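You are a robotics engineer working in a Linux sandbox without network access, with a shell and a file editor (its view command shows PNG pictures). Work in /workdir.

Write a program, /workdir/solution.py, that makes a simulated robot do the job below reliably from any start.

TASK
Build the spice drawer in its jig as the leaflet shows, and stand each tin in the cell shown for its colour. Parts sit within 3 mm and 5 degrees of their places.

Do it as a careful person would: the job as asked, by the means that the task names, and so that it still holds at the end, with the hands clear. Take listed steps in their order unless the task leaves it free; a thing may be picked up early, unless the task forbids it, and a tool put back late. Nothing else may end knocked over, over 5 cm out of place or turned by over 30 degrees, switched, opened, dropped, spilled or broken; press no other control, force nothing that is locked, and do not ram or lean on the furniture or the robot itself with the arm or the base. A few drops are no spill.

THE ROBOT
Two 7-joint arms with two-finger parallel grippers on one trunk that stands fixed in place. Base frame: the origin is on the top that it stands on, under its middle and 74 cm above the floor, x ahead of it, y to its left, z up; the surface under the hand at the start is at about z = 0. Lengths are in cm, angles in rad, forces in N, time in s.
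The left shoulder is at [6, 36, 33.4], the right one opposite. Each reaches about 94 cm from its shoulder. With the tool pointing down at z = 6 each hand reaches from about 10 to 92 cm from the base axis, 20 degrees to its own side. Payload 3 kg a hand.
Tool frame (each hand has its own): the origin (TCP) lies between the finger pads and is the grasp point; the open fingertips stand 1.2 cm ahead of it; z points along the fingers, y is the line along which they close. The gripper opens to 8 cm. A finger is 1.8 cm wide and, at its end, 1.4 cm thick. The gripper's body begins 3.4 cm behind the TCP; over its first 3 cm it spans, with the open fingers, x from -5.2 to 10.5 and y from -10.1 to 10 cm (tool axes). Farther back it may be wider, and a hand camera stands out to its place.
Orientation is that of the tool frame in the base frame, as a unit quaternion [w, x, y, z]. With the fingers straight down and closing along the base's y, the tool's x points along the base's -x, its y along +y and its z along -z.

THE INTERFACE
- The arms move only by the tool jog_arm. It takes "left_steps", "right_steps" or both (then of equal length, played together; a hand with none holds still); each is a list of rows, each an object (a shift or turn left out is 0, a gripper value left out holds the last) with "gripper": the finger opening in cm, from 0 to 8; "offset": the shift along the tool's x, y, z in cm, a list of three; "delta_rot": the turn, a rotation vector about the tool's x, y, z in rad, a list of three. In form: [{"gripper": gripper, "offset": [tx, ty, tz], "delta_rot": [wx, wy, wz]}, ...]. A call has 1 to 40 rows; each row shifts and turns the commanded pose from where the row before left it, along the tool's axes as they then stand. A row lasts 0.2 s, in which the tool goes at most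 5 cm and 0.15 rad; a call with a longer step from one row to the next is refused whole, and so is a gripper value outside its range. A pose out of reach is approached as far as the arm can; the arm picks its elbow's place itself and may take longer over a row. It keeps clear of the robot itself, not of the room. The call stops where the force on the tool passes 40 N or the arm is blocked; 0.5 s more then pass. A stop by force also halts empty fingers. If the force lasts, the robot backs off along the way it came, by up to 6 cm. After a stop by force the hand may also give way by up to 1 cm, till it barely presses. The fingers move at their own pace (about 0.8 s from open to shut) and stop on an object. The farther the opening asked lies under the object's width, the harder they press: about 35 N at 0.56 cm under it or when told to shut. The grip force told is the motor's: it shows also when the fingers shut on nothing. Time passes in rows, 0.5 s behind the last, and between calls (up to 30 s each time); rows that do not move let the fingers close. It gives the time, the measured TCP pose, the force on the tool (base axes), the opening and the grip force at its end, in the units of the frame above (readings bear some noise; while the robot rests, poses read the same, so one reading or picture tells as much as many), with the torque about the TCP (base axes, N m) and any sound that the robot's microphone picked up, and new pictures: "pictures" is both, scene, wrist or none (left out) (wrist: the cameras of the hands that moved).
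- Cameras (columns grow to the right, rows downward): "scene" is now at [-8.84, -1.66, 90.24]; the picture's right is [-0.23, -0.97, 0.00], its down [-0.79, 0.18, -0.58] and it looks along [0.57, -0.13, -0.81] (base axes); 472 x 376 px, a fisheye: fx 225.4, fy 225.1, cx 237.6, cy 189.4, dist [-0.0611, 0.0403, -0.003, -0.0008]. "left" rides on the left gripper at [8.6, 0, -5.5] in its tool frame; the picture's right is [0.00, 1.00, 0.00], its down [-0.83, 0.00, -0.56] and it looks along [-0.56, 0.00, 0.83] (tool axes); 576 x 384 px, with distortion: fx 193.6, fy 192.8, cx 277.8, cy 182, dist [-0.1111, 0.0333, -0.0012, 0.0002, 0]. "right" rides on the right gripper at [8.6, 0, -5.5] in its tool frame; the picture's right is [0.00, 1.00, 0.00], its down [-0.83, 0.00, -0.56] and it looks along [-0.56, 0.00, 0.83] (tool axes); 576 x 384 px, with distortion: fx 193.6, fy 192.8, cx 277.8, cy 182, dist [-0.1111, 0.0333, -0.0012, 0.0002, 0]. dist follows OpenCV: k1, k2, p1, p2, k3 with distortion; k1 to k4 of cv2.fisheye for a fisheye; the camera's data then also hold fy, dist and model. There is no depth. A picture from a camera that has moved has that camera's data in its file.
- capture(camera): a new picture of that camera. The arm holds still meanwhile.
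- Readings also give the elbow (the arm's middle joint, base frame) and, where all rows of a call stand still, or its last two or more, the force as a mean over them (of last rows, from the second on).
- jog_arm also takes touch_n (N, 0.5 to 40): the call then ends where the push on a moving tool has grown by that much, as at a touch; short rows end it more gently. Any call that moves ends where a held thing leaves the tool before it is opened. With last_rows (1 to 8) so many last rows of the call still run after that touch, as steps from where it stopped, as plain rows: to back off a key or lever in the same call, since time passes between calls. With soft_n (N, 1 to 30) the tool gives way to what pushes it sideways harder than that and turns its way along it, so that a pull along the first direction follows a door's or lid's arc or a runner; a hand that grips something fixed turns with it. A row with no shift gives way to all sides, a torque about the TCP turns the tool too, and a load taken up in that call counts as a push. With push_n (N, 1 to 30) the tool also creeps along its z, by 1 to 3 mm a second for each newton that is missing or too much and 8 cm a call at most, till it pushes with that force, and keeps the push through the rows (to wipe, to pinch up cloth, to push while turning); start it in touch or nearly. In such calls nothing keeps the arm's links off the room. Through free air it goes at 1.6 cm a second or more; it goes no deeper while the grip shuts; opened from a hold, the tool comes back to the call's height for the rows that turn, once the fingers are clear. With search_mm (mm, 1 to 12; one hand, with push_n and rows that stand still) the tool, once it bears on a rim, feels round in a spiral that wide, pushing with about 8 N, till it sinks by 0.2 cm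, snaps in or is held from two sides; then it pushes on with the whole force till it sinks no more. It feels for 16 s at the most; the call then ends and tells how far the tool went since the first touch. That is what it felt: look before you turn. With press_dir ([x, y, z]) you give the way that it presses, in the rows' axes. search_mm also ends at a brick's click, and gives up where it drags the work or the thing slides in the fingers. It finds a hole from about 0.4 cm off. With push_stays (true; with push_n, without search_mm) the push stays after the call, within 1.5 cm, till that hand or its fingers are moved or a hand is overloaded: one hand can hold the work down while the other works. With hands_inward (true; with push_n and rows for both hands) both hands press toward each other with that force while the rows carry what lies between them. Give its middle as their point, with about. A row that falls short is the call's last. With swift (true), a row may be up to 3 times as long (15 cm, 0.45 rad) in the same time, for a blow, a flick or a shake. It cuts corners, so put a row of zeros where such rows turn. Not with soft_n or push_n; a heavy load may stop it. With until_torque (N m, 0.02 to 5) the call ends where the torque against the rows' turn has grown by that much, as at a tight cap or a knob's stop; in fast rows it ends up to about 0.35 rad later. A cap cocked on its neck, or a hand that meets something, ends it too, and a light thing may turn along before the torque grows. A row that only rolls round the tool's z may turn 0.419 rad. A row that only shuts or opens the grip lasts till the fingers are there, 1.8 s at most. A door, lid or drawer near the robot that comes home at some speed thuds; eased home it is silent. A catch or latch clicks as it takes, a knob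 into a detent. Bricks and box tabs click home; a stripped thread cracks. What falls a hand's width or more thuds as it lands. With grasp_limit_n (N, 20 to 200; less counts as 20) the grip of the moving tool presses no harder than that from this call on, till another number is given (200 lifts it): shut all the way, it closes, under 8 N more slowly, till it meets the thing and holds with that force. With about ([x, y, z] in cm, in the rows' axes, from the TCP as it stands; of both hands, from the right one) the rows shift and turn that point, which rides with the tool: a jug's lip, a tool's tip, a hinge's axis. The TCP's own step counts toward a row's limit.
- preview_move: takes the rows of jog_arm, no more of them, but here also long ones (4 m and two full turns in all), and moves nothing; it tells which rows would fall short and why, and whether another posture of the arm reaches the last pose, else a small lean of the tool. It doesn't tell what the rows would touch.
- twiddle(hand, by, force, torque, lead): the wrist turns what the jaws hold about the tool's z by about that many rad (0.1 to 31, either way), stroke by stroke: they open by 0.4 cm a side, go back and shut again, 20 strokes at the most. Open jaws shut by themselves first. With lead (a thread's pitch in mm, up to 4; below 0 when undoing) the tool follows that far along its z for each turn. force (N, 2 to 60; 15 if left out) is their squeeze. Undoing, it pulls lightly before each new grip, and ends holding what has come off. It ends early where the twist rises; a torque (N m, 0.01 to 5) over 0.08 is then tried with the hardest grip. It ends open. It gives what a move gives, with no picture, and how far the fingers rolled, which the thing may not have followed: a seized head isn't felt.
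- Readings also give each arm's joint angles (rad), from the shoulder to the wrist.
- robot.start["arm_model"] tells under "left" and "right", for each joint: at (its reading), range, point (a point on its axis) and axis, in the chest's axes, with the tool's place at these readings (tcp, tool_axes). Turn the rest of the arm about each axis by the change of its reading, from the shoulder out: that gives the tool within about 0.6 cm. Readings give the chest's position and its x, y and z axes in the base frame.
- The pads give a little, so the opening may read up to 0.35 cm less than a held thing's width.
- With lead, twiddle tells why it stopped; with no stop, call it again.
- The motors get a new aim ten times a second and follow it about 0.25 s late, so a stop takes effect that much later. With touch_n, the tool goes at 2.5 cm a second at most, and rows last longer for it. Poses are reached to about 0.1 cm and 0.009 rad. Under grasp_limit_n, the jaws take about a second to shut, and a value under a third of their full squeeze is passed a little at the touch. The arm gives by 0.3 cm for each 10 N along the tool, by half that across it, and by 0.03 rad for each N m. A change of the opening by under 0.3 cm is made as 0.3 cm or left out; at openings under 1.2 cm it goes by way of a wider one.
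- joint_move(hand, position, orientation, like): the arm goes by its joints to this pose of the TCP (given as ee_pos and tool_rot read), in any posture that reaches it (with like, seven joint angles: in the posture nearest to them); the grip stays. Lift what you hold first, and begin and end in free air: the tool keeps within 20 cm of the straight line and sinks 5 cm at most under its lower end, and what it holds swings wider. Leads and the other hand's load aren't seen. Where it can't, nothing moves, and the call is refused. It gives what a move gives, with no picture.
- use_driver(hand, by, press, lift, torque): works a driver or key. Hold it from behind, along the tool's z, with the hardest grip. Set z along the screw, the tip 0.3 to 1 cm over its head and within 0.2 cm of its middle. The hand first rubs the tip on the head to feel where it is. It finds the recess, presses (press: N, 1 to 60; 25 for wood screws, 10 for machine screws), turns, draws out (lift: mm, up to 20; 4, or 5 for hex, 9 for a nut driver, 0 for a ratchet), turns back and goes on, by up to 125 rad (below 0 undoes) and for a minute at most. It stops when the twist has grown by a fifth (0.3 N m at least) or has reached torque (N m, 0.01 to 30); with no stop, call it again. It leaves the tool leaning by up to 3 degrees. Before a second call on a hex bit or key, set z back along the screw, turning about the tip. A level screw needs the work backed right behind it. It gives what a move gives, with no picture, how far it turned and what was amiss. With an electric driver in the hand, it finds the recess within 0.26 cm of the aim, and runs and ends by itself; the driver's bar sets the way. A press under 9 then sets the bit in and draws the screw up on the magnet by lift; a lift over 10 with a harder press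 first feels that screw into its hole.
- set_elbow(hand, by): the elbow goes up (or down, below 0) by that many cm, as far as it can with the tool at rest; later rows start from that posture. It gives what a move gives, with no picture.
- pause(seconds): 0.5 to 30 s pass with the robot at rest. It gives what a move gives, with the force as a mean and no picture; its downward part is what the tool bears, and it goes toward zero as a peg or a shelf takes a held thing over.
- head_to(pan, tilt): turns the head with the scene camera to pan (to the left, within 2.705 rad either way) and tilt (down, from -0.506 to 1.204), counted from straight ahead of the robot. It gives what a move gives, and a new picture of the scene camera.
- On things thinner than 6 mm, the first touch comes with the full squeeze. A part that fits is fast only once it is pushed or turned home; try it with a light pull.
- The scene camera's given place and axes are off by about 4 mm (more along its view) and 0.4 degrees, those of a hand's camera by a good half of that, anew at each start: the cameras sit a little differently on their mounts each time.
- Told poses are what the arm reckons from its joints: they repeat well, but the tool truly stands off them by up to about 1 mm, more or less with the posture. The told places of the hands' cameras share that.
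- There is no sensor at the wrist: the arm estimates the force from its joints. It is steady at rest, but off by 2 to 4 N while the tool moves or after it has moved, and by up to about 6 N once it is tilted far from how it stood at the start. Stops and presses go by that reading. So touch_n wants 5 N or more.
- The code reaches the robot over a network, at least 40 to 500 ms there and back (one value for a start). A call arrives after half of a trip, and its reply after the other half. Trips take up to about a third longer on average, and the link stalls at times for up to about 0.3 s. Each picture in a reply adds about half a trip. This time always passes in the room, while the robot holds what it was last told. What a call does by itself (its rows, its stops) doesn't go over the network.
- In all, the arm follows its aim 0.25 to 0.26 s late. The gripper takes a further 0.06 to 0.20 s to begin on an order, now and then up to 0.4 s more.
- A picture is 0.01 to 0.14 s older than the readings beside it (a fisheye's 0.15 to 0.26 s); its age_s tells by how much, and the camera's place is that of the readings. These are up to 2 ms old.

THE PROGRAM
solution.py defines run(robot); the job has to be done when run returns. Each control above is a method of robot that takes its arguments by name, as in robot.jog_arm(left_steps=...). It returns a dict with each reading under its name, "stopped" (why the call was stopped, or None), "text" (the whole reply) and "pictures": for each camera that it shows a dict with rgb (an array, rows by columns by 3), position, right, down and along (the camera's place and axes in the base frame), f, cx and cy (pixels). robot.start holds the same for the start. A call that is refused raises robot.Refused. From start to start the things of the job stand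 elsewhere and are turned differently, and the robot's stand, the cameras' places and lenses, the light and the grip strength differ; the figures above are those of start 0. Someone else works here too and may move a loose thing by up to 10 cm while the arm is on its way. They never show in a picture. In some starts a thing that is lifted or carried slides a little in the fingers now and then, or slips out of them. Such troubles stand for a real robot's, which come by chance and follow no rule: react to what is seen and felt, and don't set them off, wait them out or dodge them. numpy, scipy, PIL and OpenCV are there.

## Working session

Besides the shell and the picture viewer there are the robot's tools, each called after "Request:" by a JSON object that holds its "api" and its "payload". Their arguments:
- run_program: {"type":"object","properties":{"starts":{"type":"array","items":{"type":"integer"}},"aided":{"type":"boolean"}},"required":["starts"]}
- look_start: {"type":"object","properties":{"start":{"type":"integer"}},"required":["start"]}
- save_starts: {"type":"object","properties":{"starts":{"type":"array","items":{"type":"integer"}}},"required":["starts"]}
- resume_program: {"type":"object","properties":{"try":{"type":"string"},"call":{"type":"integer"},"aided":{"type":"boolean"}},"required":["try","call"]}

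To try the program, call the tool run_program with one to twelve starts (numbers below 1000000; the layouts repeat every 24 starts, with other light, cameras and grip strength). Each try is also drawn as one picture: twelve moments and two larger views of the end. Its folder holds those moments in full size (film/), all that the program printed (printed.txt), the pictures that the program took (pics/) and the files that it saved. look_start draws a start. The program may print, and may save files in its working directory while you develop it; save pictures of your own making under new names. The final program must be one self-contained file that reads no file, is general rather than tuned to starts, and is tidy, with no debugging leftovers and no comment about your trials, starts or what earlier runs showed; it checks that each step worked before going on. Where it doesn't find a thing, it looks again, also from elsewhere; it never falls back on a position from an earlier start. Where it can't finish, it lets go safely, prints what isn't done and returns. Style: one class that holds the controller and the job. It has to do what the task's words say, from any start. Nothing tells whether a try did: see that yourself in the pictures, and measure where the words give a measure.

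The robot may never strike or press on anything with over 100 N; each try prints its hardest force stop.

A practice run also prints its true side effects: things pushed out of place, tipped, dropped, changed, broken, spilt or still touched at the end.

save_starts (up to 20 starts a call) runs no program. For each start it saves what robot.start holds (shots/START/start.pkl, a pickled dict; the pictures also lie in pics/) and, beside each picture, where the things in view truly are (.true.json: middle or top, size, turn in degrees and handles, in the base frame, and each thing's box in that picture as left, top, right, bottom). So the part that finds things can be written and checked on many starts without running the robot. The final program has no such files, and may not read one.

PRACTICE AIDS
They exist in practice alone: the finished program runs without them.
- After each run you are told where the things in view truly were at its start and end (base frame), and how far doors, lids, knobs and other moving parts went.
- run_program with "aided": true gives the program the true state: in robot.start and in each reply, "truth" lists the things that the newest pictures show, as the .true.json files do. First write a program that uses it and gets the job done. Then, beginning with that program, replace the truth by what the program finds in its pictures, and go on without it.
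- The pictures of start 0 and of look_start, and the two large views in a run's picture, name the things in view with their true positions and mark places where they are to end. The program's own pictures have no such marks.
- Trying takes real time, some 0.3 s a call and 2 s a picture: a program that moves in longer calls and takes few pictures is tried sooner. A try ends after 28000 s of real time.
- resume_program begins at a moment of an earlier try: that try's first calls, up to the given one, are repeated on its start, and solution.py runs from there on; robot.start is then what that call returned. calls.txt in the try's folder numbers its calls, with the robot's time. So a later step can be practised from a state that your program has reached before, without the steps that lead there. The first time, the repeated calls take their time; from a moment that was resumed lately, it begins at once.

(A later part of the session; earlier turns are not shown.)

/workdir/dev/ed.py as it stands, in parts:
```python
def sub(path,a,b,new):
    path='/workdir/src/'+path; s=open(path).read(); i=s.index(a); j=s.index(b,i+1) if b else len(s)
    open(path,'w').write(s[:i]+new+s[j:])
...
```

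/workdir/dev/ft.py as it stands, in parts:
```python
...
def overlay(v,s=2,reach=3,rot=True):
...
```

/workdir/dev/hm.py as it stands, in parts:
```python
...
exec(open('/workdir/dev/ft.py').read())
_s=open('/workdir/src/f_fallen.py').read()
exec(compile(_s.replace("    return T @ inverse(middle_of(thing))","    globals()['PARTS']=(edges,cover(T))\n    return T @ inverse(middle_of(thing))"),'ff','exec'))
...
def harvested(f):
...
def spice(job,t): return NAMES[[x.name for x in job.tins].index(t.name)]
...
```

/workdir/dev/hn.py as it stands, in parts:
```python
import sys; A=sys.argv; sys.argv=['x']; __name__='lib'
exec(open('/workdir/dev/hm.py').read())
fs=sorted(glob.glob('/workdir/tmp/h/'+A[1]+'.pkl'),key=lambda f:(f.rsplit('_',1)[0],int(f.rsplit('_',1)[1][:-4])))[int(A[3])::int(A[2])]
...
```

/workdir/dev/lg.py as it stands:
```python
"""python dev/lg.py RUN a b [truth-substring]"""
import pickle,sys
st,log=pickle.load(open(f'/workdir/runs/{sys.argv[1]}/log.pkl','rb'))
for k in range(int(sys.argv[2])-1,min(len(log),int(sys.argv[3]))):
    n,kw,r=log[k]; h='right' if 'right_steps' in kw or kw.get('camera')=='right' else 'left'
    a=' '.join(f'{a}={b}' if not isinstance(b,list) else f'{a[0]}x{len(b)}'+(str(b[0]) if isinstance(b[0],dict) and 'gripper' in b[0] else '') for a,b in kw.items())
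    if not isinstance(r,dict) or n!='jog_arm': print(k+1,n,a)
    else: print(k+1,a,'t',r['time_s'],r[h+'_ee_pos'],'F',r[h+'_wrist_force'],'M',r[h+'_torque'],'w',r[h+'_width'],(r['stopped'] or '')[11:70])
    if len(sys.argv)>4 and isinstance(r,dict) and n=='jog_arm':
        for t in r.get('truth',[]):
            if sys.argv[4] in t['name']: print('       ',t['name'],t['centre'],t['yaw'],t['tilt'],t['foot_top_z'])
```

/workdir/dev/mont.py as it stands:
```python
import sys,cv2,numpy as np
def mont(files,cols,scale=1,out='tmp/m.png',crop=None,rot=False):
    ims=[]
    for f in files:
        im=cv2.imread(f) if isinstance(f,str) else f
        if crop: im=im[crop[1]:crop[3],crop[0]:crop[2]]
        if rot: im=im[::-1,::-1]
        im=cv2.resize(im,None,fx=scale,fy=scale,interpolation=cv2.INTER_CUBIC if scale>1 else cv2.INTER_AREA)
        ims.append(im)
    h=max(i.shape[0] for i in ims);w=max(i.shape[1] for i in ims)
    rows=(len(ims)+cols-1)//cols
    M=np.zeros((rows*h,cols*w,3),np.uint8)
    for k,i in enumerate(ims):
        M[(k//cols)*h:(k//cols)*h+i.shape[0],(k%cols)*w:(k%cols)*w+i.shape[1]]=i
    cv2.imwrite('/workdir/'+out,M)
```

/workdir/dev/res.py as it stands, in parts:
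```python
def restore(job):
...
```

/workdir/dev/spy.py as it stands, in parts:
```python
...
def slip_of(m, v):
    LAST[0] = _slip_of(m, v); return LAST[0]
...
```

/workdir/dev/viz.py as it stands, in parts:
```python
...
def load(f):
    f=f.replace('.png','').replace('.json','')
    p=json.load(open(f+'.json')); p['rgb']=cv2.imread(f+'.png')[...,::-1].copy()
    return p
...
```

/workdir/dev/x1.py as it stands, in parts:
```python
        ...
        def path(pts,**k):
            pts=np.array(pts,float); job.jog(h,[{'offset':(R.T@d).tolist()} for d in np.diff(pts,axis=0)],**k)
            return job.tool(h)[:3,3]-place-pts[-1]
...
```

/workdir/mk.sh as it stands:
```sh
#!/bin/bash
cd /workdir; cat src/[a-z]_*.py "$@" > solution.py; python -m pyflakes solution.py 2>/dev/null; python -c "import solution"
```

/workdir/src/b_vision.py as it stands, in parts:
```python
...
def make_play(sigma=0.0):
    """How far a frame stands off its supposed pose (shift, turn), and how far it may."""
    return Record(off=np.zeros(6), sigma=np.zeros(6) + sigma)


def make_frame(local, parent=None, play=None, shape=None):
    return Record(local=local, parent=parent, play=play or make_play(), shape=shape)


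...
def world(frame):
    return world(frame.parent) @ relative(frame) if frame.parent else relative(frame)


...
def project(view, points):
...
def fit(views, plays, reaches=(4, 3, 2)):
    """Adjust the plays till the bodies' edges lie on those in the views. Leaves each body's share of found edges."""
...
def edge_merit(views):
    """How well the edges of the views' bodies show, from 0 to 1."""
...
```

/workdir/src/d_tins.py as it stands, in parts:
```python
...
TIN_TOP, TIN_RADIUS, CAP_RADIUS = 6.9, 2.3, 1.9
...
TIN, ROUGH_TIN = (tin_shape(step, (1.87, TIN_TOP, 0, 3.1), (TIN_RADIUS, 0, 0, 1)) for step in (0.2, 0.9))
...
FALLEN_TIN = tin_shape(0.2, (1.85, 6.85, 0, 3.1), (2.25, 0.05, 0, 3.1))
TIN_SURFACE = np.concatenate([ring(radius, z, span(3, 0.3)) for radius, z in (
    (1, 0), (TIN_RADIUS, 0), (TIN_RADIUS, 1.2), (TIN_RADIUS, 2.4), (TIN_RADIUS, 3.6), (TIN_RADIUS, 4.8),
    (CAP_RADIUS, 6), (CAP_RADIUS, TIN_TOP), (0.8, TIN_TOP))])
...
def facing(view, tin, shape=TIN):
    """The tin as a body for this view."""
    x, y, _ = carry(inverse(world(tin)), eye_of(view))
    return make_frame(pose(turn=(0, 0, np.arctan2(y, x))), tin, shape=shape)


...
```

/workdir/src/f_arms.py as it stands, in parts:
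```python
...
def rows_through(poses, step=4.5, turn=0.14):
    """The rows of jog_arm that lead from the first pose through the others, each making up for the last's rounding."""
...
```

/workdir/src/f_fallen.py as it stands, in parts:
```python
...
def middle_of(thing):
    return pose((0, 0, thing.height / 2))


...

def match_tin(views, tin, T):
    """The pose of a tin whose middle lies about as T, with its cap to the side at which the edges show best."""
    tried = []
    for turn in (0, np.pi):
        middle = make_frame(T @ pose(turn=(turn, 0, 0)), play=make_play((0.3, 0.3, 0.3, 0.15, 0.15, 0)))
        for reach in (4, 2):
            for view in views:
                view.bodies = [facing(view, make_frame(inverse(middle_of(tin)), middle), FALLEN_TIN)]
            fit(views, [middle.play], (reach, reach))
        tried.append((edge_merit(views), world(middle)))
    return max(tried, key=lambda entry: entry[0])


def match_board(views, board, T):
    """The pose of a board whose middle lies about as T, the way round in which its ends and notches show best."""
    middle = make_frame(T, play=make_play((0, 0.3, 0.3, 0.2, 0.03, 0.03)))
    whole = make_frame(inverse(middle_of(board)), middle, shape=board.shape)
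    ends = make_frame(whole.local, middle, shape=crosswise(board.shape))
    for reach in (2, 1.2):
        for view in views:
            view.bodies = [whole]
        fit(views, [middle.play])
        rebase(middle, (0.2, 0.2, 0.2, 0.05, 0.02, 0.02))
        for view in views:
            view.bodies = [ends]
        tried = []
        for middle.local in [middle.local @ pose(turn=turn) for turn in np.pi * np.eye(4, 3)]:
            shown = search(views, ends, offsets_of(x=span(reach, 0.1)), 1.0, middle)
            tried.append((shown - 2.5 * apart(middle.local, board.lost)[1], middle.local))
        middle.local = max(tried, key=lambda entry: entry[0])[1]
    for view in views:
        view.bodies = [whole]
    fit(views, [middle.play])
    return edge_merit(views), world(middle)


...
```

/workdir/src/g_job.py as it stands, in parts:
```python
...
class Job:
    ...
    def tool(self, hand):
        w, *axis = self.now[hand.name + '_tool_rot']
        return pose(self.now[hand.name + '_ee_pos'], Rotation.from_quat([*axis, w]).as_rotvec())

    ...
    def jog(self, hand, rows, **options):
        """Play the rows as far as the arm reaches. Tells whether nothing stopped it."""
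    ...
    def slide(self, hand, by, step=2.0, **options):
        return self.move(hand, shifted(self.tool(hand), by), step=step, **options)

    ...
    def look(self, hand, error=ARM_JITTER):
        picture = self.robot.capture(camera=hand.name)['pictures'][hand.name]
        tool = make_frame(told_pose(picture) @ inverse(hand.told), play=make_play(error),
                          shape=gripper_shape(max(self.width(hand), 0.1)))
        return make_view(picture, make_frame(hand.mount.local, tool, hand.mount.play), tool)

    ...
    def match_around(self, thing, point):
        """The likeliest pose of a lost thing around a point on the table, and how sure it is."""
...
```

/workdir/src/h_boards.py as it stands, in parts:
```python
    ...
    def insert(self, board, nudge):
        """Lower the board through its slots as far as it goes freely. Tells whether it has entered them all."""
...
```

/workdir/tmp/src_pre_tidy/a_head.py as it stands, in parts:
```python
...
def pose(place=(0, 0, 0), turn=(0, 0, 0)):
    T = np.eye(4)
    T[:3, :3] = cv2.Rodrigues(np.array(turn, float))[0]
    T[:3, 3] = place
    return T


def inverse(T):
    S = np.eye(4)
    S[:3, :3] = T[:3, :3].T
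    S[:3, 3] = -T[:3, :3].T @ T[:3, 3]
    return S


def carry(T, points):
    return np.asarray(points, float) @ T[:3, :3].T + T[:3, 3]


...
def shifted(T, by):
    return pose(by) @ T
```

```bash
cd /workdir; grep -h "ENTER back" runs/0[456]*/trace.txt | sed 's/.*\] //; s/.*True//; s/.*False/F/' | tr -d '[],' | awk 'NF==3{printf "%s/%s/%s  ", $1,$2,$3} END{print ""}' | fold -w 200; echo; grep -h "ENTER back" runs/0[456]*/trace.txt | head -3; sed -n 40,60p dev/spy.py | cut -c1-260
```

```text
-0.6/-1.2/-1.7  0.0/-0.4/-1.8  -1.0/0.2/0.3  -1.0/-1.5/-1.0  -0.4/-0.7/0.6  -0.1/-1.2/-0.2  -0.7/1.2/0.6  0.9/0.0/0.0  1.7/0.7/-1.2  -0.3/0.2/0.6  0.6/0.6/-1.8  1.5/-0.4/-1.7  0.3/-1.3/-1.8  -1.1/0.4/
-0.9  -0.4/-0.1/-1.3  -0.4/0.9/-1.1  0.3/0.5/-1.1  0.6/0.0/0.3  -0.3/-0.6/-0.4  0.2/-0.4/0.2  -0.1/0.7/-0.2  -0.3/0.8/-2.0  1.9/0.4/-1.8  1.3/-0.5/-0.7  -2.3/0.5/-1.3  -0.1/-0.6/-1.9  2.8/0.3/1.5  1.1
/-1.1/2.8  -0.3/0.6/-1.8  -0.9/1.6/-1.6  -0.3/0.5/-0.8  -0.4/-0.7/-0.4  -0.6/-1.1/-1.1  -1.3/0.9/-0.5  -0.9/-2.2/-0.3  -0.6/1.0/-1.6  -0.3/0.7/-1.3  0.4/-0.3/0.1  1.8/0.3/-0.8  2.4/-1.4/-0.3  1.8/-0.5
/0.7  1.2/-1.2/-2.2  -0.7/1.2/-0.7  -1.6/0.6/-0.6  0.9/-0.6/-0.8  -1.3/-0.6/1.4  -0.2/0.7/-0.7  0.5/-1.8/-0.5  -0.8/1.3/-1.0  -0.9/1.0/-2.4  0.8/-1.7/3.1  0.5/0.1/-1.3  -0.5/-0.6/-2.4  -2.1/3.2/-0.8  
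-0.6/-1.0/1.4  1.0/-1.1/0.1  0.6/-1.0/-0.3  0.8/1.2/-0.6  -0.3/-0.9/0.7  0.6/-0.9/-0.9  -0.9/1.1/-2.0  -0.9/-0.7/1.2  0.6/0.2/-0.4  -0.1/0.1/-0.9  3.1/2.1/2.3  -0.1/0.1/0.4  -0.8/-0.1/1.1  -0.9/0.3/-0
.6  -0.7/0.3/-1.0  0.4/0.7/-0.4  0.0/-1.4/-2.0  

  #141 ENTER back 6.0 [0 0] True [-0.6, -1.2, -1.7]
  #141 ENTER back 6.0 [0 0] True [0.0, -0.4, -1.8]
  #132 ENTER back 6.0 [0 0] True [-1.0, 0.2, 0.3]
    def wrap_(name, after):
        f = getattr(job, name)
        def g(*a, **k):
            r = f(*a, **k)
            try: after(r, *a, **k)
            except Exception: traceback.print_exc(file=_sys.stdout)
            return r
        setattr(job, name, g)
    def off(f): return np.r_[f.play.off[:3], 100 * f.play.off[3:]]
    def vec(T): return np.r_[T[:3, 3], 100 * turn_of(T)]
    def mnt(h): return vec(inverse(h.told) @ relative(h.mount))
    def truth(p):
        if not spy.truth: return ''
        t = min(spy.truth, key=lambda t: np.linalg.norm(np.array(t['centre'][:2]) - p[:2]))
        return 'T %s %s y%s t%s %s' % (t['name'][:7], t['centre'], t['yaw'], t['tilt'], t['foot_top_z'])
    H = {
     'survey': lambda r, a: print('#%d survey jig' % spy.n, world(job.jig)[:2, 3], '%.4f' % yaw_of(world(job.jig)), 'page', world(job.page.parent)[:2, 3], 'L', mnt(job.left), 'R', mnt(job.right), '\n   tins', *[world(t.frame)[:2, 3].round(1) for t in job.tins]
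     'sight_racked': lambda r, b, *a: print('#%d ==' % spy.n, b.name, 'racked', world(b.frame)[:3, 3], off(b.frame), 'share %.2f' % found_share(b.frame), truth(world(b.frame)[:3, 3])),
     'sight_held': lambda r, h, V, B: print('  #%d held' % spy.n, len(V), off(h.load.frame)[[0, 2, 4]], 'mnt', off(h.mount)[:3], 'jig', off(job.jig), 'sh %.2f' % found_share(*B), 'tcp', job.tool(h)[:3, 3],
          *(['miss', vec(inverse(job.slot_pose(h.load)) @ world(V[-1].bodies[-1]))] if hasattr(h.load, 'seated') and B else [])),
     'sits_level': lambda r, b, v: None if r and not np.any(np.abs(LAST[0]) > (.11, .11, .015)) else print('     #%d slip %s' % (spy.n, r), LAST[0], 'tcp', job.tool(job.left)[:3, 3], '' if r else '!!'),
```

```bash
cd /workdir; cat > /tmp/z.py <<'E'
import sys,pickle,cv2,numpy as np; sys.path.insert(0,'/workdir/dev')
from mont import mont
ims=[]
for run,calls in (('061_start134',(127,135,137,139)),):
    st,log=pickle.load(open(f'/workdir/runs/{run}/log.pkl','rb'))
    for k in calls:
        p=log[k-1][2]['pictures']['left']; im=cv2.imdecode(p['rgb'],1)[...,::-1][::-1,::-1]
        c=np.ascontiguousarray(im[45:165,240:360]); c=cv2.resize(c,None,fx=4.5,fy=4.5,interpolation=cv2.INTER_CUBIC)
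        cv2.putText(c,str(k),(5,20),0,.6,(0,255,255),2); ims.append(c)
mont(ims,2,1)
E
python /tmp/z.py; python dev/lg.py 061_start134 126 139 | cut -c1-200; cat dev/res.py dev/snap.py
```

```text
126 lx14 t 203.8 [47.54, 3.98, 11.69] F [0.9, -0.8, -0.5] M [0.22, 0.27, -0.15] w 1.19 
127 capture camera=left
128 lx2 t 205.8 [47.64, -2.84, 11.79] F [2.3, -1.2, -0.7] M [0.14, 0.28, 0.05] w 1.19 
129 capture camera=left
130 lx5 t 209.8 [47.52, -3.3, 10.93] F [2.0, -0.7, -0.8] M [0.08, 0.24, 0.07] w 1.19 
131 capture camera=left
132 lx5 t 213.2 [47.5, -3.26, 10.9] F [2.0, 0.2, -0.1] M [0.01, 0.14, 0.12] w 1.19 
133 capture camera=left
134 lx6 t 216.8 [47.49, -3.23, 10.91] F [0.6, 0.1, -0.7] M [0.12, 0.13, -0.17] w 1.19 
135 capture camera=left
136 lx17 touch_n=15 t 222.7 [47.54, -3.15, 9.71] F [3.1, 2.1, 2.3] M [-0.33, 0.16, 0.06] w 1.19 
137 capture camera=left
138 lx23 touch_n=12 t 225.7 [47.57, -3.09, 9.36] F [1.2, 3.7, 0.0] M [0.02, 0.16, 0.0] w 1.19 row 5 (left hand): the force on the tool changed by as much
139 capture camera=left
def restore(job):
    import glob
    for f in glob.glob('/workdir/tmp/res/*.pkl'):
        st = pickle.load(open(f, 'rb')); st = st[0] if isinstance(st, tuple) else st
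        if all(np.allclose(st['now'][h + '_ee_pos'], job.now[h + '_ee_pos'], atol=0.06) for h in ('left', 'right')) and abs(st['now']['time_s'] - job.now['time_s']) < 40:
            now = job.now; vars(job).update(st); job.now = now; print('restored', f); break
    else: raise ValueError('no state')
    for t in job.tins:
        t.shape = TIN
        if t.frame: t.frame.shape = TIN
    for b, n in zip(job.boards, make_boards()):
        b.shape = n.shape
        if b.frame: b.frame.shape = n.shape
        if b.lane is None: b.lane = world(job.jig) @ b.racked
    for t in job.tins + job.boards: t.steps = 0
    for h in job.hands: h.stuck = False
def script(job):
    restore(job)
    things = job.boards + job.tins
    todo = [t for t in things if not t.frame or job.holder(t)] or [t for t in things if not t.done][:1]
    while thing := next(iter([t for t in things if job.holder(t) or not t.frame] + [t for t in todo if not t.done]), None):
        thing.steps += 1
        if thing.steps > 14: TROUBLES.append('GIVEUP'); break
        job.attempt(job.loosen_up)
        job.attempt(job.locate if not thing.frame else job.move_tin if thing.shape is TIN else job.mount_board, thing)
make_hand = lambda *a: None
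"""snap.py RUN CALL... : replay with the run's own solution.py; pickle the job's state as it is when these calls are about to be made"""
import sys, pickle, copy, cv2, contextlib, io
run_, stops = sys.argv[1], [int(a) for a in sys.argv[2:]]
G = {'__name__': 'sol'}; exec(compile(open(f'/workdir/runs/{run_}/solution.py').read(), 'solution.py', 'exec'), G)
class Done(BaseException): pass
class Tape:
    class Refused(Exception): pass
    def __init__(s): s.start, s.log = pickle.load(open(f'/workdir/runs/{run_}/log.pkl', 'rb')); s.k = 0
    def __getattr__(s, name):
        def call(**kw):
            if s.k + 1 in stops:
                state = {k: v for k, v in vars(G['JOB']).items() if k != 'robot' and not callable(v)}
                pickle.dump(state, open(f'/workdir/tmp/st_{run_}_{s.k + 1}.pkl', 'wb')); print('saved', s.k + 1, file=sys.stderr)
            if s.k + 1 >= max(stops): raise Done()
            n, _, r = s.log[s.k]
            if n != name: print('DIVERGED at', s.k + 1, n, name, file=sys.stderr); raise Done()
            s.k += 1
            if isinstance(r, str): raise s.Refused(r)
            for p in r.get('pictures', {}).values():
                if p['rgb'].ndim < 3: p['rgb'] = cv2.imdecode(p['rgb'], 1)
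            return r
        return call
with contextlib.redirect_stdout(io.StringIO()):
    try: G['run'](G['Spy'](Tape()))
    except Done: pass
```

View /workdir/tmp/m.png

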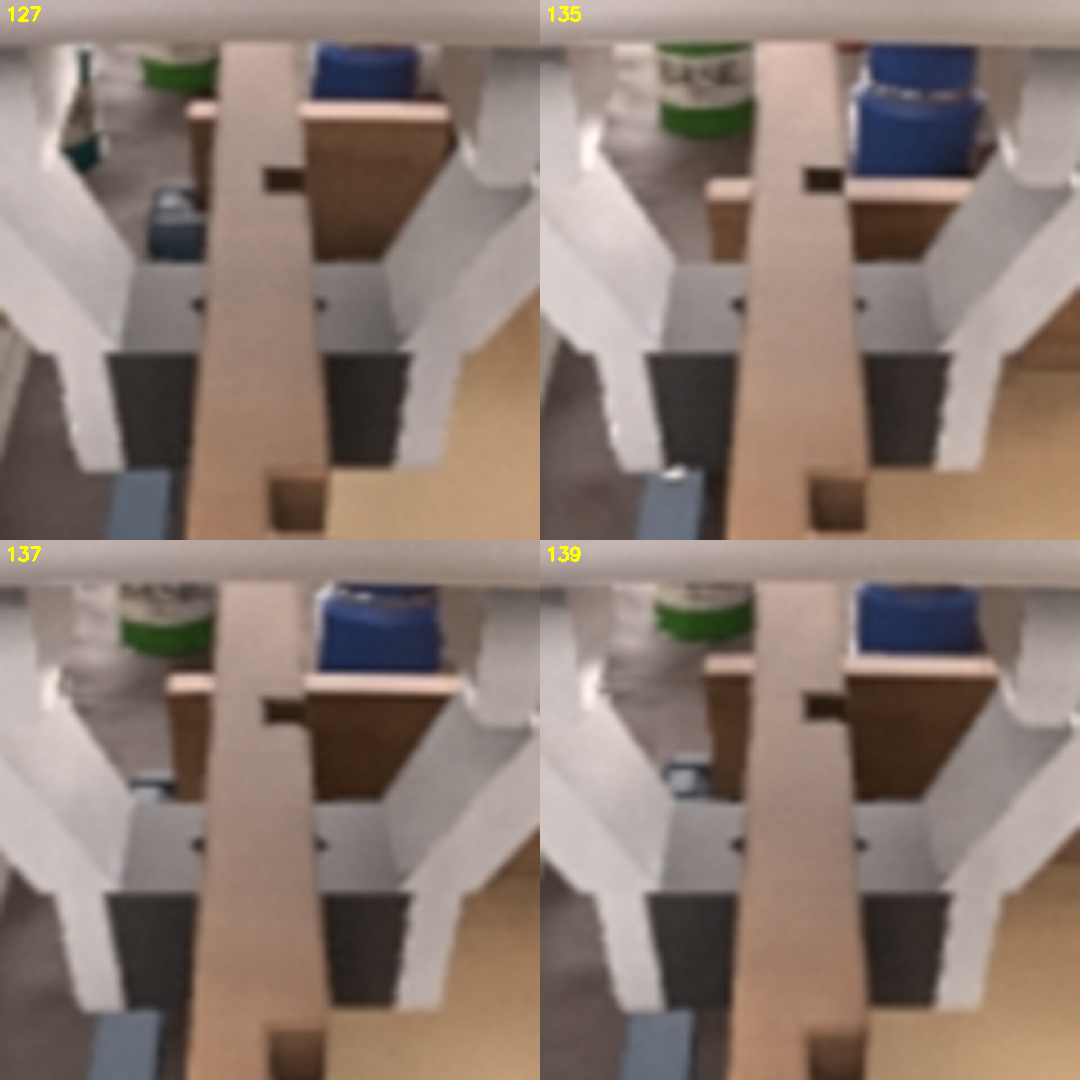

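```bash
cd /workdir; sed -n 1,38p dev/spy.py | cut -c1-220; sed -n 66,100p dev/spy.py | cut -c1-220; export OMP_NUM_THREADS=1; rm -f tmp/res/*; python dev/snap.py 061_start134 136 139; cp tmp/st_061_start134_139.pkl tmp/st_061_start134_136.pkl tmp/res/
```

```text
# ---- development wrapper
import pickle, traceback, time as _time, sys as _sys
np.set_printoptions(precision=2, suppress=True, linewidth=200)
LAST = [0]
_slip_of = slip_of
def slip_of(m, v):
    LAST[0] = _slip_of(m, v); return LAST[0]
MERIT = [0]
_edge_merit = edge_merit
def edge_merit(v):
    MERIT[0] = _edge_merit(v); return MERIT[0]
TROUBLES = []
def attempt(self, step, *a):
    try: step(*a)
    except (RuntimeError, self.robot.Refused) as e:
        print('#%d TROUBLE' % self.robot.n, e, 'merit %.2f' % MERIT[0]); TROUBLES.append('#%d %s' % (self.robot.n, str(e)[4:].replace('for cell ', '').replace('divider ', '')[:32])); return False
    return True
Job.attempt = attempt
class Spy:
    def __init__(s, robot):
        s.r = robot; s.start = robot.start; s.Refused = robot.Refused; s.log = []; s.n = 0; s.truth = None
    def __getattr__(s, name):
        def call(**kw):
            s.n += 1
            try: r = getattr(s.r, name)(**kw)
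            except s.Refused as e:
                s.log.append((name, kw, str(e))); print('  REFUSED', name, e); raise
            s.log.append((name, kw, r))
            if 'truth' in r: s.truth = r['truth']
            if name == 'preview_move' and 'fall short' in r['text']: print('  #%d preview' % s.n, r['text'].split('(', 1)[1][:70])
            if r.get('stopped'):
                h = 'left' if 'left_steps' in kw else 'right'
                print('  #%d STOP' % s.n, r['stopped'][:110], r.get(h + '_ee_pos'), r.get(h + '_wrist_force'))
            if 'sound' in r['text'] or 'heard' in r['text']: print('  #%d SOUND' % s.n, [l for l in r['text'].split('\n') if 'sound' in l or 'heard' in l])
            return r
        return call
     'pass_right': lambda r, b: print('  #%d PASSED right' % spy.n, job.width(job.right), truth((job.pose_of(b) @ middle_of(b))[:3, 3])),
     'pass_left': lambda r, b: print('  #%d PASSED left' % spy.n, (job.pose_of(b) @ middle_of(b))[:3, 3], 'pitch %.1f' % np.degrees(job.pose_of(b)[2, 0]), truth((job.pose_of(b) @ middle_of(b))[:3, 3])),
     'pass_tin': lambda r, g, t: print('  #%d PASSED TIN to' % spy.n, r.name, job.width(r), truth(job.pose_of(t)[:3, 3])),
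     'put_back': lambda r, b: print('  #%d PUT BACK' % spy.n, world(b.frame)[:3, 3], truth(world(b.frame)[:3, 3])),
     'inspect': lambda r: print('#%d INSPECT' % spy.n, *['%d:%.2f' % (t.done, np.linalg.norm((world(t.frame)[:3, 3] - job.cell_of(t))[:2])) for t in job.tins]),
     'insert': lambda r, b, n: print('  #%d INSERT' % spy.n, b.name, n, r),
     'enter': lambda r, b, e, n, V: print('  #%d ENTER' % spy.n, b.name, e, n, r, job.now['left_wrist_force']),
     'press_home': lambda r, b: print('  #%d seated' % spy.n, b.name, truth(world(b.frame)[:3, 3]), 't', job.now['time_s']),
    }
    for k, v in H.items():
        if hasattr(job, k): wrap_(k, v)
def run(robot):
    import contextlib, io
    live = not isinstance(robot, Spy); spy = Spy(robot) if live else robot
    job = Job(spy); trace(job, spy); t0 = _time.process_time(); globals()['JOB'] = job
    out = open('trace.txt', 'w', buffering=1) if live else _sys.stdout
    last = ''
    with contextlib.redirect_stdout(out):
        try: globals().get('script', Job.run)(job)
        except Exception as e: traceback.print_exc(file=_sys.stdout); last = repr(e)
    print('END', sum(t.done for t in job.boards), sum(t.done for t in job.tins), 'cpu %.0f' % (_time.process_time() - t0), last, *TROUBLES[:12], sep='|')
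    if live:
        for name, kw, r in spy.log:
            if isinstance(r, dict):
                for p in r.get('pictures', {}).values(): p['rgb'] = cv2.imencode('.png', p['rgb'])[1]
        pickle.dump((robot.start, spy.log), open('log.pkl', 'wb'))saved 136
saved 139
```

```bash
cd /workdir; cat > dev/x1.py <<'E'
def show(job, tag):
    job.robot.capture(camera='scene'); T = {t['name'] + str(round(t['centre'][1] / 8)): t for t in job.robot.truth}
    job.robot.capture(camera='left'); T.update({t['name'] + str(round(t['centre'][1] / 8)): t for t in job.robot.truth})
    print(tag, job.tool(job.left)[:3, 3], job.now['left_wrist_force'], job.now['left_torque'])
    for n, t in T.items():
        if 'side' in n or 'back' in n or 'base' in n or 'front' in n: print('    ', n, t['centre'], 'yaw', t['yaw'], 'tilt', t['tilt'], t['foot_top_z'])
def script(job):
    restore(job)
    show(job, 'start')
    for k in range(8):
        job.slide(job.left, (0, 0, 0.5), 0.2); show(job, k)
E
./mk.sh dev/spy.py dev/res.py dev/x1.py
```

```text
(no output)
```

Request:
{"api": "resume_program", "payload": {"try": "061_start134", "call": 138, "aided": true}}

```text
start 134: the program ran to its end; ended at 238 s after 26 calls; force stops 0; side effects: drawer back is still touched; picture: runs/062_start134/film.png
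truly, at the start (base frame, cm): drawer side middle [37.1, 18.5, 3.2], turned 0.0 degrees; drawer side middle [37.1, 22.2, 3.2], turned 0.0 degrees; drawer back middle [37.5, 25.9, 3.2], turned 0.0 degrees; long divider middle [37.5, 29.6, 2.4], turned 0.0 degrees; long divider middle [37.5, 33.3, 2.4], turned 0.0 degrees; short divider middle [29.0, 37.0, 2.4], turned 0.0 degrees; short divider middle [29.0, 40.7, 2.4], turned 0.0 degrees; short divider middle [45.9, 37.0, 2.4], turned 0.0 degrees; short divider middle [45.9, 40.7, 2.4], turned 0.0 degrees; paprika tin middle [44.3, -50.6, 3.5], turned 136.0 degrees; sage tin middle [57.0, -29.0, 3.5], turned -116.0 degrees; turmeric tin middle [20.6, -41.0, 3.5], turned -89.0 degrees; pepper tin middle [35.2, -49.4, 3.5], turned -137.0 degrees; mace tin middle [35.4, -26.6, 3.5], turned -92.0 degrees; juniper tin middle [43.2, -29.1, 3.5], turned -40.0 degrees; salt tin middle [39.0, -38.7, 3.5], turned -51.0 degrees
truly, at the end (base frame, cm): drawer side middle [40.0, 11.9, 5.3], turned -2.0 degrees; drawer side middle [39.5, -18.4, 3.4], turned 0.0 degrees; drawer back middle [47.6, -3.3, 11.3], turned -91.0 degrees; long divider middle [37.5, 29.6, 2.4], turned 0.0 degrees; long divider middle [37.5, 33.3, 2.4], turned 0.0 degrees; short divider middle [29.0, 37.0, 2.4], turned 0.0 degrees; short divider middle [29.0, 40.7, 2.4], turned 0.0 degrees; short divider middle [45.9, 37.0, 2.4], turned 0.0 degrees; short divider middle [45.9, 40.7, 2.4], turned 0.0 degrees; paprika tin middle [44.3, -50.6, 3.5], turned 136.0 degrees; sage tin middle [57.0, -29.0, 3.5], turned -116.0 degrees; turmeric tin middle [20.6, -41.0, 3.5], turned -89.0 degrees; pepper tin middle [35.2, -49.4, 3.5], turned -137.0 degrees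; mace tin middle [35.4, -26.6, 3.5], turned -92.0 degrees; juniper tin middle [43.2, -29.1, 3.5], turned -40.0 degrees; salt tin middle [39.0, -38.7, 3.5], turned -51.0 degrees
END|2|0|cpu 0|
```

```bash
cd /workdir; cat runs/062_start134/trace.txt | cut -c1-140
```

```text
restored /workdir/tmp/res/st_061_start134_139.pkl
start [47.55 -3.07  9.36] [1.2, 3.7, 0.0] [0.02, 0.16, 0.0]
     drawer side2 [39.6, 12.3, 3.4] yaw 0.0 tilt 1 [0.8, 6.0]
     drawer side-2 [39.5, -18.3, 3.4] yaw 0.0 tilt 179 [0.8, 6.0]
     drawer back0 [47.6, -3.0, 7.4] yaw -90.0 tilt 3 [3.9, 10.9]
0 [47.6  -3.11  9.73] [0.9, 4.1, -3.1] [-0.14, 0.2, -0.06]
     drawer side2 [39.6, 12.3, 3.4] yaw 0.0 tilt 1 [0.8, 6.1]
     drawer side-2 [39.5, -18.3, 3.4] yaw 0.0 tilt 180 [0.8, 6.0]
     drawer back0 [47.6, -3.1, 7.8] yaw -90.0 tilt 3 [4.3, 11.3]
1 [47.58 -3.09 10.25] [0.4, 5.0, -3.3] [-0.34, 0.14, -0.15]
     drawer side2 [39.6, 12.3, 3.7] yaw 0.0 tilt 2 [0.8, 6.6]
     drawer side-2 [39.5, -18.3, 3.4] yaw 0.0 tilt 180 [0.8, 6.0]
     drawer back0 [47.6, -3.1, 8.3] yaw -90.0 tilt 3 [4.8, 11.8]
2 [47.55 -3.03 10.73] [0.2, 5.0, -3.3] [-0.33, 0.2, 0.05]
     drawer side2 [39.6, 12.3, 3.8] yaw 0.0 tilt 3 [0.8, 6.8]
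     drawer side-2 [39.5, -18.3, 3.4] yaw 0.0 tilt 180 [0.8, 6.0]
     drawer back0 [47.6, -3.0, 8.7] yaw -90.0 tilt 4 [5.0, 12.5]
3 [47.54 -2.94 11.09] [-0.4, 8.0, -3.9] [-0.47, 0.11, -0.12]
     drawer side2 [39.6, 12.2, 3.8] yaw 0.0 tilt 3 [0.8, 6.9]
     drawer side-2 [39.5, -18.3, 3.4] yaw 0.0 tilt 180 [0.8, 6.0]
     drawer back0 [47.6, -3.0, 9.1] yaw -90.0 tilt 6 [5.0, 13.2]
4 [47.5  -2.84 11.5 ] [-1.4, 10.5, -6.1] [-0.41, -0.02, -0.3]
     drawer side2 [39.6, 12.2, 3.9] yaw 0.0 tilt 3 [0.8, 7.0]
     drawer side-2 [39.5, -18.3, 3.4] yaw 0.0 tilt 180 [0.8, 6.0]
     drawer back0 [47.5, -2.9, 9.5] yaw -90.0 tilt 7 [5.2, 13.9]
5 [47.52 -2.83 12.  ] [-2.5, 9.8, -5.8] [0.14, 0.05, -0.21]
     drawer side2 [39.6, 12.2, 4.2] yaw 0.0 tilt 3 [1.1, 7.3]
     drawer side-2 [39.5, -18.4, 3.4] yaw 0.0 tilt 180 [0.8, 6.0]
     drawer back0 [47.5, -2.9, 10.0] yaw -90.0 tilt 7 [5.5, 14.5]
6 [47.49 -2.73 12.42] [-2.6, 9.9, -5.8] [0.36, 0.28, -0.36]
     drawer side2 [40.0, 12.0, 5.0] yaw -1.0 tilt 3 [1.8, 8.1]
     drawer side-2 [39.5, -18.4, 3.4] yaw 0.0 tilt 180 [0.8, 6.0]
     drawer back0 [47.6, -3.2, 10.9] yaw -91.0 tilt 8 [6.3, 15.4]
7 [47.58 -3.19 13.34] [0.8, 0.6, -4.2] [0.06, -0.03, -0.48]
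     drawer side1 [40.0, 11.9, 5.3] yaw -2.0 tilt 3 [2.1, 8.4]
     drawer side-2 [39.5, -18.4, 3.4] yaw 0.0 tilt 180 [0.8, 6.0]
     drawer back0 [47.6, -3.3, 11.3] yaw -91.0 tilt 8 [6.6, 16.0]
```

```bash
cd /workdir; cat > dev/x2.py <<'E'
def script(job):
    restore(job)
    hand, board = job.left, job.left.load
    along, down, tilt = slip_of(board.marks, job.look(hand)); print('slip', along, down, tilt)
    tool = job.tool(hand)
    goal = shifted(tool @ pose(turn=(0, -1.2 * tilt, 0)), (0, 0, abs(tilt) * board.half))
    print(job.jog(hand, rows_through([tool, goal], 0.1), touch_n=8))
    show(job, 'levelled'); print('slip', slip_of(board.marks, job.look(hand)))
    for k in range(4):
        print(job.slide(job.left, (0, 0, 0.7), 0.2, touch_n=7)); show(job, k); print('slip', slip_of(board.marks, job.look(hand)))
E
./mk.sh dev/spy.py dev/res.py dev/x1.py dev/x2.py
```

```text
(no output)
```

Request:
{"api": "resume_program", "payload": {"try": "061_start134", "call": 138, "aided": true}}

```text
start 134: the program ran to its end; ended at 242 s after 21 calls; force stops 0; side effects: drawer back is still touched; picture: runs/063_start134/film.png
truly, at the start (base frame, cm): drawer side middle [37.1, 18.5, 3.2], turned 0.0 degrees; drawer side middle [37.1, 22.2, 3.2], turned 0.0 degrees; drawer back middle [37.5, 25.9, 3.2], turned 0.0 degrees; long divider middle [37.5, 29.6, 2.4], turned 0.0 degrees; long divider middle [37.5, 33.3, 2.4], turned 0.0 degrees; short divider middle [29.0, 37.0, 2.4], turned 0.0 degrees; short divider middle [29.0, 40.7, 2.4], turned 0.0 degrees; short divider middle [45.9, 37.0, 2.4], turned 0.0 degrees; short divider middle [45.9, 40.7, 2.4], turned 0.0 degrees; paprika tin middle [44.3, -50.6, 3.5], turned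 136.0 degrees; sage tin middle [57.0, -29.0, 3.5], turned -116.0 degrees; turmeric tin middle [20.6, -41.0, 3.5], turned -89.0 degrees; pepper tin middle [35.2, -49.4, 3.5], turned -137.0 degrees; mace tin middle [35.4, -26.6, 3.5], turned -92.0 degrees; juniper tin middle [43.2, -29.1, 3.5], turned -40.0 degrees; salt tin middle [39.0, -38.7, 3.5], turned -51.0 degrees
truly, at the end (base frame, cm): drawer side middle [39.6, 12.3, 3.4], turned 0.0 degrees; drawer side middle [39.6, -18.3, 3.4], turned 0.0 degrees; drawer back middle [47.6, -3.0, 11.0], turned -90.0 degrees; long divider middle [37.5, 29.6, 2.4], turned 0.0 degrees; long divider middle [37.5, 33.3, 2.4], turned 0.0 degrees; short divider middle [29.0, 37.0, 2.4], turned 0.0 degrees; short divider middle [29.0, 40.7, 2.4], turned 0.0 degrees; short divider middle [45.9, 37.0, 2.4], turned 0.0 degrees; paprika tin middle [44.3, -50.6, 3.5], turned 136.0 degrees; sage tin middle [57.0, -29.0, 3.5], turned -116.0 degrees; turmeric tin middle [20.6, -41.0, 3.5], turned -89.0 degrees; pepper tin middle [35.2, -49.4, 3.5], turned -137.0 degrees; mace tin middle [35.4, -26.6, 3.5], turned -92.0 degrees; juniper tin middle [43.2, -29.1, 3.5], turned -40.0 degrees; salt tin middle [39.0, -38.7, 3.5], turned -51.0 degrees; cloves tin middle [27.6, -32.6, 3.5], turned -155.0 degrees
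END|2|0|cpu 8|
```

```bash
cd /workdir; cat runs/063_start134/trace.txt | cut -c1-140
```

```text
restored /workdir/tmp/res/st_061_start134_139.pkl
slip 0.0 0.0 -0.05
True
levelled [47.57 -3.21 10.13] [0.7, 1.7, -0.8] [-0.04, 0.13, -0.23]
     drawer side2 [39.6, 12.3, 3.4] yaw 0.0 tilt 0 [0.8, 6.0]
     drawer side-2 [39.6, -18.3, 3.4] yaw 0.0 tilt 180 [0.8, 6.0]
     drawer back0 [47.6, -3.0, 8.2] yaw -90.0 tilt 0 [5.5, 10.8]
slip [ 0.    0.   -0.05]
True
0 [47.58 -3.2  10.91] [1.2, 1.2, -1.2] [-0.09, 0.22, -0.28]
     drawer side2 [39.6, 12.3, 3.4] yaw 0.0 tilt 0 [0.8, 6.0]
     drawer side-2 [39.6, -18.3, 3.4] yaw 0.0 tilt 180 [0.8, 6.0]
     drawer back0 [47.6, -3.0, 8.9] yaw -90.0 tilt 0 [6.3, 11.6]
slip [ 0.    0.   -0.05]
True
1 [47.59 -3.21 11.56] [1.3, 0.8, -1.6] [-0.07, 0.17, -0.18]
     drawer side2 [39.6, 12.3, 3.4] yaw 0.0 tilt 0 [0.8, 6.0]
     drawer side-2 [39.6, -18.3, 3.4] yaw 0.0 tilt 180 [0.8, 6.0]
     drawer back0 [47.6, -3.0, 9.6] yaw -90.0 tilt 0 [7.0, 12.2]
slip [-0.05  0.   -0.06]
True
2 [47.6  -3.16 12.32] [1.3, 1.0, -1.6] [-0.1, 0.23, -0.12]
     drawer side2 [39.6, 12.3, 3.4] yaw 0.0 tilt 0 [0.8, 6.0]
     drawer side-2 [39.6, -18.3, 3.4] yaw 0.0 tilt 180 [0.8, 6.0]
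     drawer back0 [47.6, -3.0, 10.3] yaw -90.0 tilt 0 [7.7, 13.0]
slip [-0.05  0.   -0.06]
True
3 [47.58 -3.17 13.  ] [0.4, -0.4, -1.7] [0.11, 0.17, -0.24]
     drawer side2 [39.6, 12.3, 3.4] yaw 0.0 tilt 0 [0.8, 6.0]
     drawer side-2 [39.6, -18.3, 3.4] yaw 0.0 tilt 180 [0.8, 6.0]
     drawer back0 [47.6, -3.0, 11.0] yaw -90.0 tilt 0 [8.4, 13.7]
slip [-0.05  0.   -0.06]
```

```bash
cd /workdir; export OMP_NUM_THREADS=1 OPENBLAS_NUM_THREADS=1; cat > /tmp/m1.py <<'E'
import sys; sys.argv=['x']; __name__='x'
exec(open('/workdir/dev/hm.py').read())
job,views,thing,point,T=harvested('/workdir/tmp/h/061_start132_382.pkl')
_mt=match_tin
def match_tin(views,tin,T):
    tried=[]
    for turn in (0, np.pi):
        middle = make_frame(T @ pose(turn=(turn, 0, 0)), play=make_play((0.3, 0.3, 0.3, 0.15, 0.15, 0)))
        for reach in (4, 2):
            for view in views:
                view.bodies = [facing(view, make_frame(inverse(middle_of(tin)), middle), FALLEN_TIN)]
            fit(views, [middle.play], (reach, reach))
        tried.append((edge_merit(views), world(middle)))
    if tin is thing: print(T[:3,3].round(1),'t%.0f'%np.degrees(np.arccos(T[2,2])),'->',*['%.2f %s t%.0f |'%(m,S[:3,3].round(2),np.degrees(np.arccos(S[2,2]))) for m,S in tried])
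    return max(tried, key=lambda entry: entry[0])
P,m=job.match_around(thing,point)
print('true:'); match_tin(views,thing,pose((42.0,-39.4,3.45)))
ims=[]
for S in (P@middle_of(thing),pose((42.0,-39.4,3.45))):
    for v in views:
        v.bodies=[facing(v,make_frame(S@inverse(middle_of(thing))),FALLEN_TIN)]
        im=overlay(v,4,rot=False); c=(project(v,S[None,:3,3])[0]*4).astype(int)
        ims.append(im[max(c[1]-140,0):c[1]+140,c[0]-140:c[0]+140][::-1,::-1,::-1].copy())
mont(ims,4,1)
E
python /tmp/m1.py; grep -n "def edge_merit" -A22 src/b_vision.py; grep -n "def found_share" -A10 src/b_vision.py
```

```text
[ 42.1 -39.6   3.2] t172 -> 0.49 [ 41.96 -39.49   2.65] t174 | 0.48 [ 41.96 -39.5    3.5 ] t4 |
[ 41.9 -40.1   3.4] t155 -> 0.30 [ 41.93 -40.3    2.86] t157 | 0.29 [ 42.07 -39.98   3.42] t16 |
[ 41.6 -40.2   2.3] t100 -> 0.18 [ 41.72 -40.16   2.15] t102 | 0.18 [ 41.55 -40.45   2.16] t85 |
[ 41.9 -39.3   4.2] t39 -> 0.19 [ 41.85 -39.22   4.45] t39 | 0.21 [ 41.72 -39.3    4.38] t142 |
[  1.  -41.3   6.9] t36 -> 0.00 [  0.95 -41.31   6.93] t36 | 0.00 [  0.95 -41.31   6.93] t144 |
[  8.2 -38.    8.7] t121 -> 0.00 [  8.16 -38.05   8.65] t121 | 0.00 [  8.16 -38.05   8.65] t59 |
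[ 41.9 -39.5   2.5] t165 -> 0.44 [ 42.07 -39.53   2.62] t172 | 0.30 [ 42.1  -39.52   2.78] t17 |
[ 41.7 -39.1   2.8] t158 -> 0.19 [ 41.94 -39.01   2.79] t152 | 0.22 [ 41.73 -39.09   2.49] t23 |
[ 42.6 -39.8   3.1] t163 -> 0.29 [ 42.58 -39.47   2.88] t160 | 0.31 [ 42.36 -39.62   3.07] t10 |
[ 42.  -39.1   2.7] t153 -> 0.20 [ 41.77 -39.02   2.89] t152 | 0.22 [ 41.83 -39.32   2.79] t26 |
[ 41.7 -39.3   2.9] t163 -> 0.34 [ 42.1  -39.41   2.56] t168 | 0.26 [ 41.66 -39.36   2.65] t11 |
[ 42.2 -39.7   2.7] t170 -> 0.31 [ 41.98 -39.48   2.86] t173 | 0.38 [ 41.97 -39.48   2.91] t7 |
true:
[ 42.  -39.4   3.4] t0 -> 0.58 [ 41.9  -39.37   3.32] t1 | 0.36 [ 42.01 -39.55   2.8 ] t178 |
292:def edge_merit(views):
293-    """How well the edges of the views' bodies show, from 0 to 1."""
294-    shown = []
295-    for view in views:
296-        for body, (points, axes, _) in zip(view.bodies, visible_edges(view, 1, 3)):
297-            if len(points):
298-                T = world(body)
299-                offset, trust = snap(view, *edge_normals(view, carry(T, points), axes @ T[:3, :3].T), 3)
300-                shown.extend(np.sqrt(trust) * np.exp(-offset ** 2))
301-    return sum(shown) / (len(shown) + 8 * len(views))
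287:def found_share(*bodies):
288-    hits = [hit for body in bodies for hit in body.hits]
289-    return sum(hits) / max(len(hits), 15)
290-
291-
292-def edge_merit(views):
293-    """How well the edges of the views' bodies show, from 0 to 1."""
294-    shown = []
295-    for view in views:
296-        for body, (points, axes, _) in zip(view.bodies, visible_edges(view, 1, 3)):
297-            if len(points):
```

```bash
cd /workdir; export OMP_NUM_THREADS=1 OPENBLAS_NUM_THREADS=1; cp -r src tmp/src_ctx15; cat > /tmp/e.py <<'E'
import sys; sys.path.insert(0,'/workdir/dev')
from ed import *
sub('src/f_fallen.py','def match_tin(','def match_board(','''def match_tin(views, tin, T):
    """The pose of a tin whose middle lies about as T, with its cap to the side at which the edges show best. It may
    well stand upright, and cannot reach into the table."""
    tried, upright = [], pose((*T[:2, 3], max(T[2, 3], TIN_TOP / 2)))
    for start, turn in product([T, upright] if abs(T[2, 2]) > 0.9 else [T], (0, np.pi)):
        middle = make_frame(start @ pose(turn=(turn, 0, 0)), play=make_play((0.3, 0.3, 0.3, 0.15, 0.15, 0)))
        whole = make_frame(inverse(middle_of(tin)), middle)
        for reach in (4, 2):
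            for view in views:
                view.bodies = [facing(view, whole, FALLEN_TIN)]
            fit(views, [middle.play], (reach, reach))
        sunk = -carry(world(whole), TIN_SURFACE)[:, 2].min()
        tried.append((edge_merit(views) - 0.3 * max(sunk - 0.3, 0), world(middle)))
    return max(tried, key=lambda entry: entry[0])


''')
E
cat dev/ed.py; python /tmp/e.py; grep -n "def match_tin" -A20 src/f_fallen.py | head -24
cat > /tmp/m2.py <<'E'
import sys; A=sys.argv; sys.argv=['x']; __name__='x'
exec(open('/workdir/dev/hm.py').read())
new_match=match_tin
s=open('/workdir/tmp/src_ctx15/f_fallen.py').read(); exec(s[s.index('def match_tin('):s.index('def match_board(')]); old_match=match_tin
_lp=likely_poses; C={}
def likely_poses(*a):
    if 'r' not in C: C['r']=_lp(*a)
    return list(C['r'][0]),C['r'][1]
fs=sorted(glob.glob('/workdir/tmp/h/*.pkl'))[::-1][int(A[1])::2]
for f in fs:
    job,views,thing,point,T=harvested(f)
    if thing is None or thing.shape is not TIN: continue
    C.clear(); out=[]
    for match_tin in (old_match,new_match):
        job,views,thing,point,T=harvested(f)
        P,m=job.match_around(thing,point); out.append((m,(P@middle_of(thing))[:3,3],np.degrees(np.arccos(P[2,2]))))
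    me=[t for n,t in T.items() if spice(job,thing) in n]
    same=np.linalg.norm(out[0][1]-out[1][1])<0.25 and abs(out[0][2]-out[1][2])<8
    print(os.path.basename(f)[:-4],'SAME' if same else 'DIFF',*['%.2f %s t%.0f |'%(m,p.round(1),t) for m,p,t in out],me and (me[0]['centre'],me[0]['tilt']),flush=True)
E
(python /tmp/m2.py 0 > tmp/m2_0.txt 2>&1 &) ; (python /tmp/m2.py 1 > tmp/m2_1.txt 2>&1 &); sleep 100; cat tmp/m2_?.txt
```

```text
def sub(path,a,b,new):
    path='/workdir/src/'+path; s=open(path).read(); i=s.index(a); j=s.index(b,i+1) if b else len(s)
    open(path,'w').write(s[:i]+new+s[j:])
def rep(path,a,b):
    path='/workdir/src/'+path; s=open(path).read(); assert a in s,a; open(path,'w').write(s.replace(a,b))
177:def match_tin(views, tin, T):
178-    """The pose of a tin whose middle lies about as T, with its cap to the side at which the edges show best."""
179-    tried = []
180-    for turn in (0, np.pi):
181-        middle = make_frame(T @ pose(turn=(turn, 0, 0)), play=make_play((0.3, 0.3, 0.3, 0.15, 0.15, 0)))
182-        for reach in (4, 2):
183-            for view in views:
184-                view.bodies = [facing(view, make_frame(inverse(middle_of(tin)), middle), FALLEN_TIN)]
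185-            fit(views, [middle.play], (reach, reach))
186-        tried.append((edge_merit(views), world(middle)))
187-    return max(tried, key=lambda entry: entry[0])
188-
189-
190-def match_board(views, board, T):
191-    """The pose of a board whose middle lies about as T, the way round in which its ends and notches show best."""
192-    middle = make_frame(T, play=make_play((0, 0.3, 0.3, 0.2, 0.03, 0.03)))
193-    whole = make_frame(inverse(middle_of(board)), middle, shape=board.shape)
194-    ends = make_frame(whole.local, middle, shape=crosswise(board.shape))
195-    for reach in (2, 1.2):
196-        for view in views:
197-            view.bodies = [whole]
061_start132_382 SAME 0.59 [ 42.  -39.5   2.7] t174 | 0.59 [ 42.  -39.5   2.7] t174 | []
058_start116_598 SAME 0.00 [  2.7 -23.6   2.9] t113 | 0.00 [  2.7 -23.6   2.9] t113 | []
058_start116_568 SAME 0.00 [  2.7 -23.6   2.9] t113 | 0.00 [  2.7 -23.6   2.9] t113 | []
058_start116_443 SAME 0.27 [ 31.  -54.4   7.1] t96 | 0.27 [ 31.  -54.4   7.1] t96 | []
058_start116_401 SAME 0.00 [  2.7 -23.6   2.9] t113 | 0.00 [  2.7 -23.6   2.9] t113 | []
058_start116_362 SAME 0.67 [  2.7 -23.6   2.9] t113 | 0.67 [  2.7 -23.6   2.9] t113 | []
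034_start77_747 SAME 0.80 [ 41.5 -47.2   2.2] t90 | 0.80 [ 41.5 -47.2   2.2] t90 | ([41.5, -47.2, 2.3], 90)
058_start116_583 SAME 0.64 [  4.1 -21.7   3.5] t1 | 0.64 [  4.1 -21.7   3.5] t1 | []
058_start116_477 SAME 0.00 [  2.7 -23.6   2.9] t113 | 0.00 [  2.7 -23.6   2.9] t113 | []
058_start116_428 SAME 0.00 [  2.7 -23.6   2.9] t113 | 0.00 [  2.7 -23.6   2.9] t113 | []
058_start116_377 SAME 0.00 [  9.5 -17.2   3.5] t0 | 0.00 [  9.5 -17.2   3.5] t0 | []
034_start77_760 SAME 0.77 [ 41.5 -47.2   2.2] t88 | 0.77 [ 41.5 -47.2   2.2] t88 | ([41.5, -47.2, 2.3], 90)
034_start77_692 SAME 0.83 [ 42.  -24.1   2.2] t90 | 0.83 [ 42.  -24.1   2.2] t90 | ([42.0, -24.1, 2.3], 90)
034_start77_596 SAME 0.55 [  9.4 -15.1   2.1] t88 | 0.55 [  9.4 -15.1   2.1] t88 | ([9.5, -15.0, 2.3], 90)Traceback (most recent call last):
  File "/tmp/e.py", line 3, in <module>
    sub('src/f_fallen.py','def match_tin(','def match_board(','''def match_tin(views, tin, T):
    ~~~^^^^^^^^^^^^^^^^^^^^^^^^^^^^^^^^^^^^^^^^^^^^^^^^^^^^^^^^^^^^^^^^^^^^^^^^^^^^^^^^^^^^^^^
        """The pose of a tin whose middle lies about as T, with its cap to the side at which the edges show best. It may
        ^^^^^^^^^^^^^^^^^^^^^^^^^^^^^^^^^^^^^^^^^^^^^^^^^^^^^^^^^^^^^^^^^^^^^^^^^^^^^^^^^^^^^^^^^^^^^^^^^^^^^^^^^^^^^^^^
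    ...<13 lines>...
    
    
    ''')
    ^^^^
  File "/workdir/dev/ed.py", line 2, in sub
    path='/workdir/src/'+path; s=open(path).read(); i=s.index(a); j=s.index(b,i+1) if b else len(s)
                                 ~~~~^^^^^^
FileNotFoundError: [Errno 2] No such file or directory: '/workdir/src/src/f_fallen.py'
```

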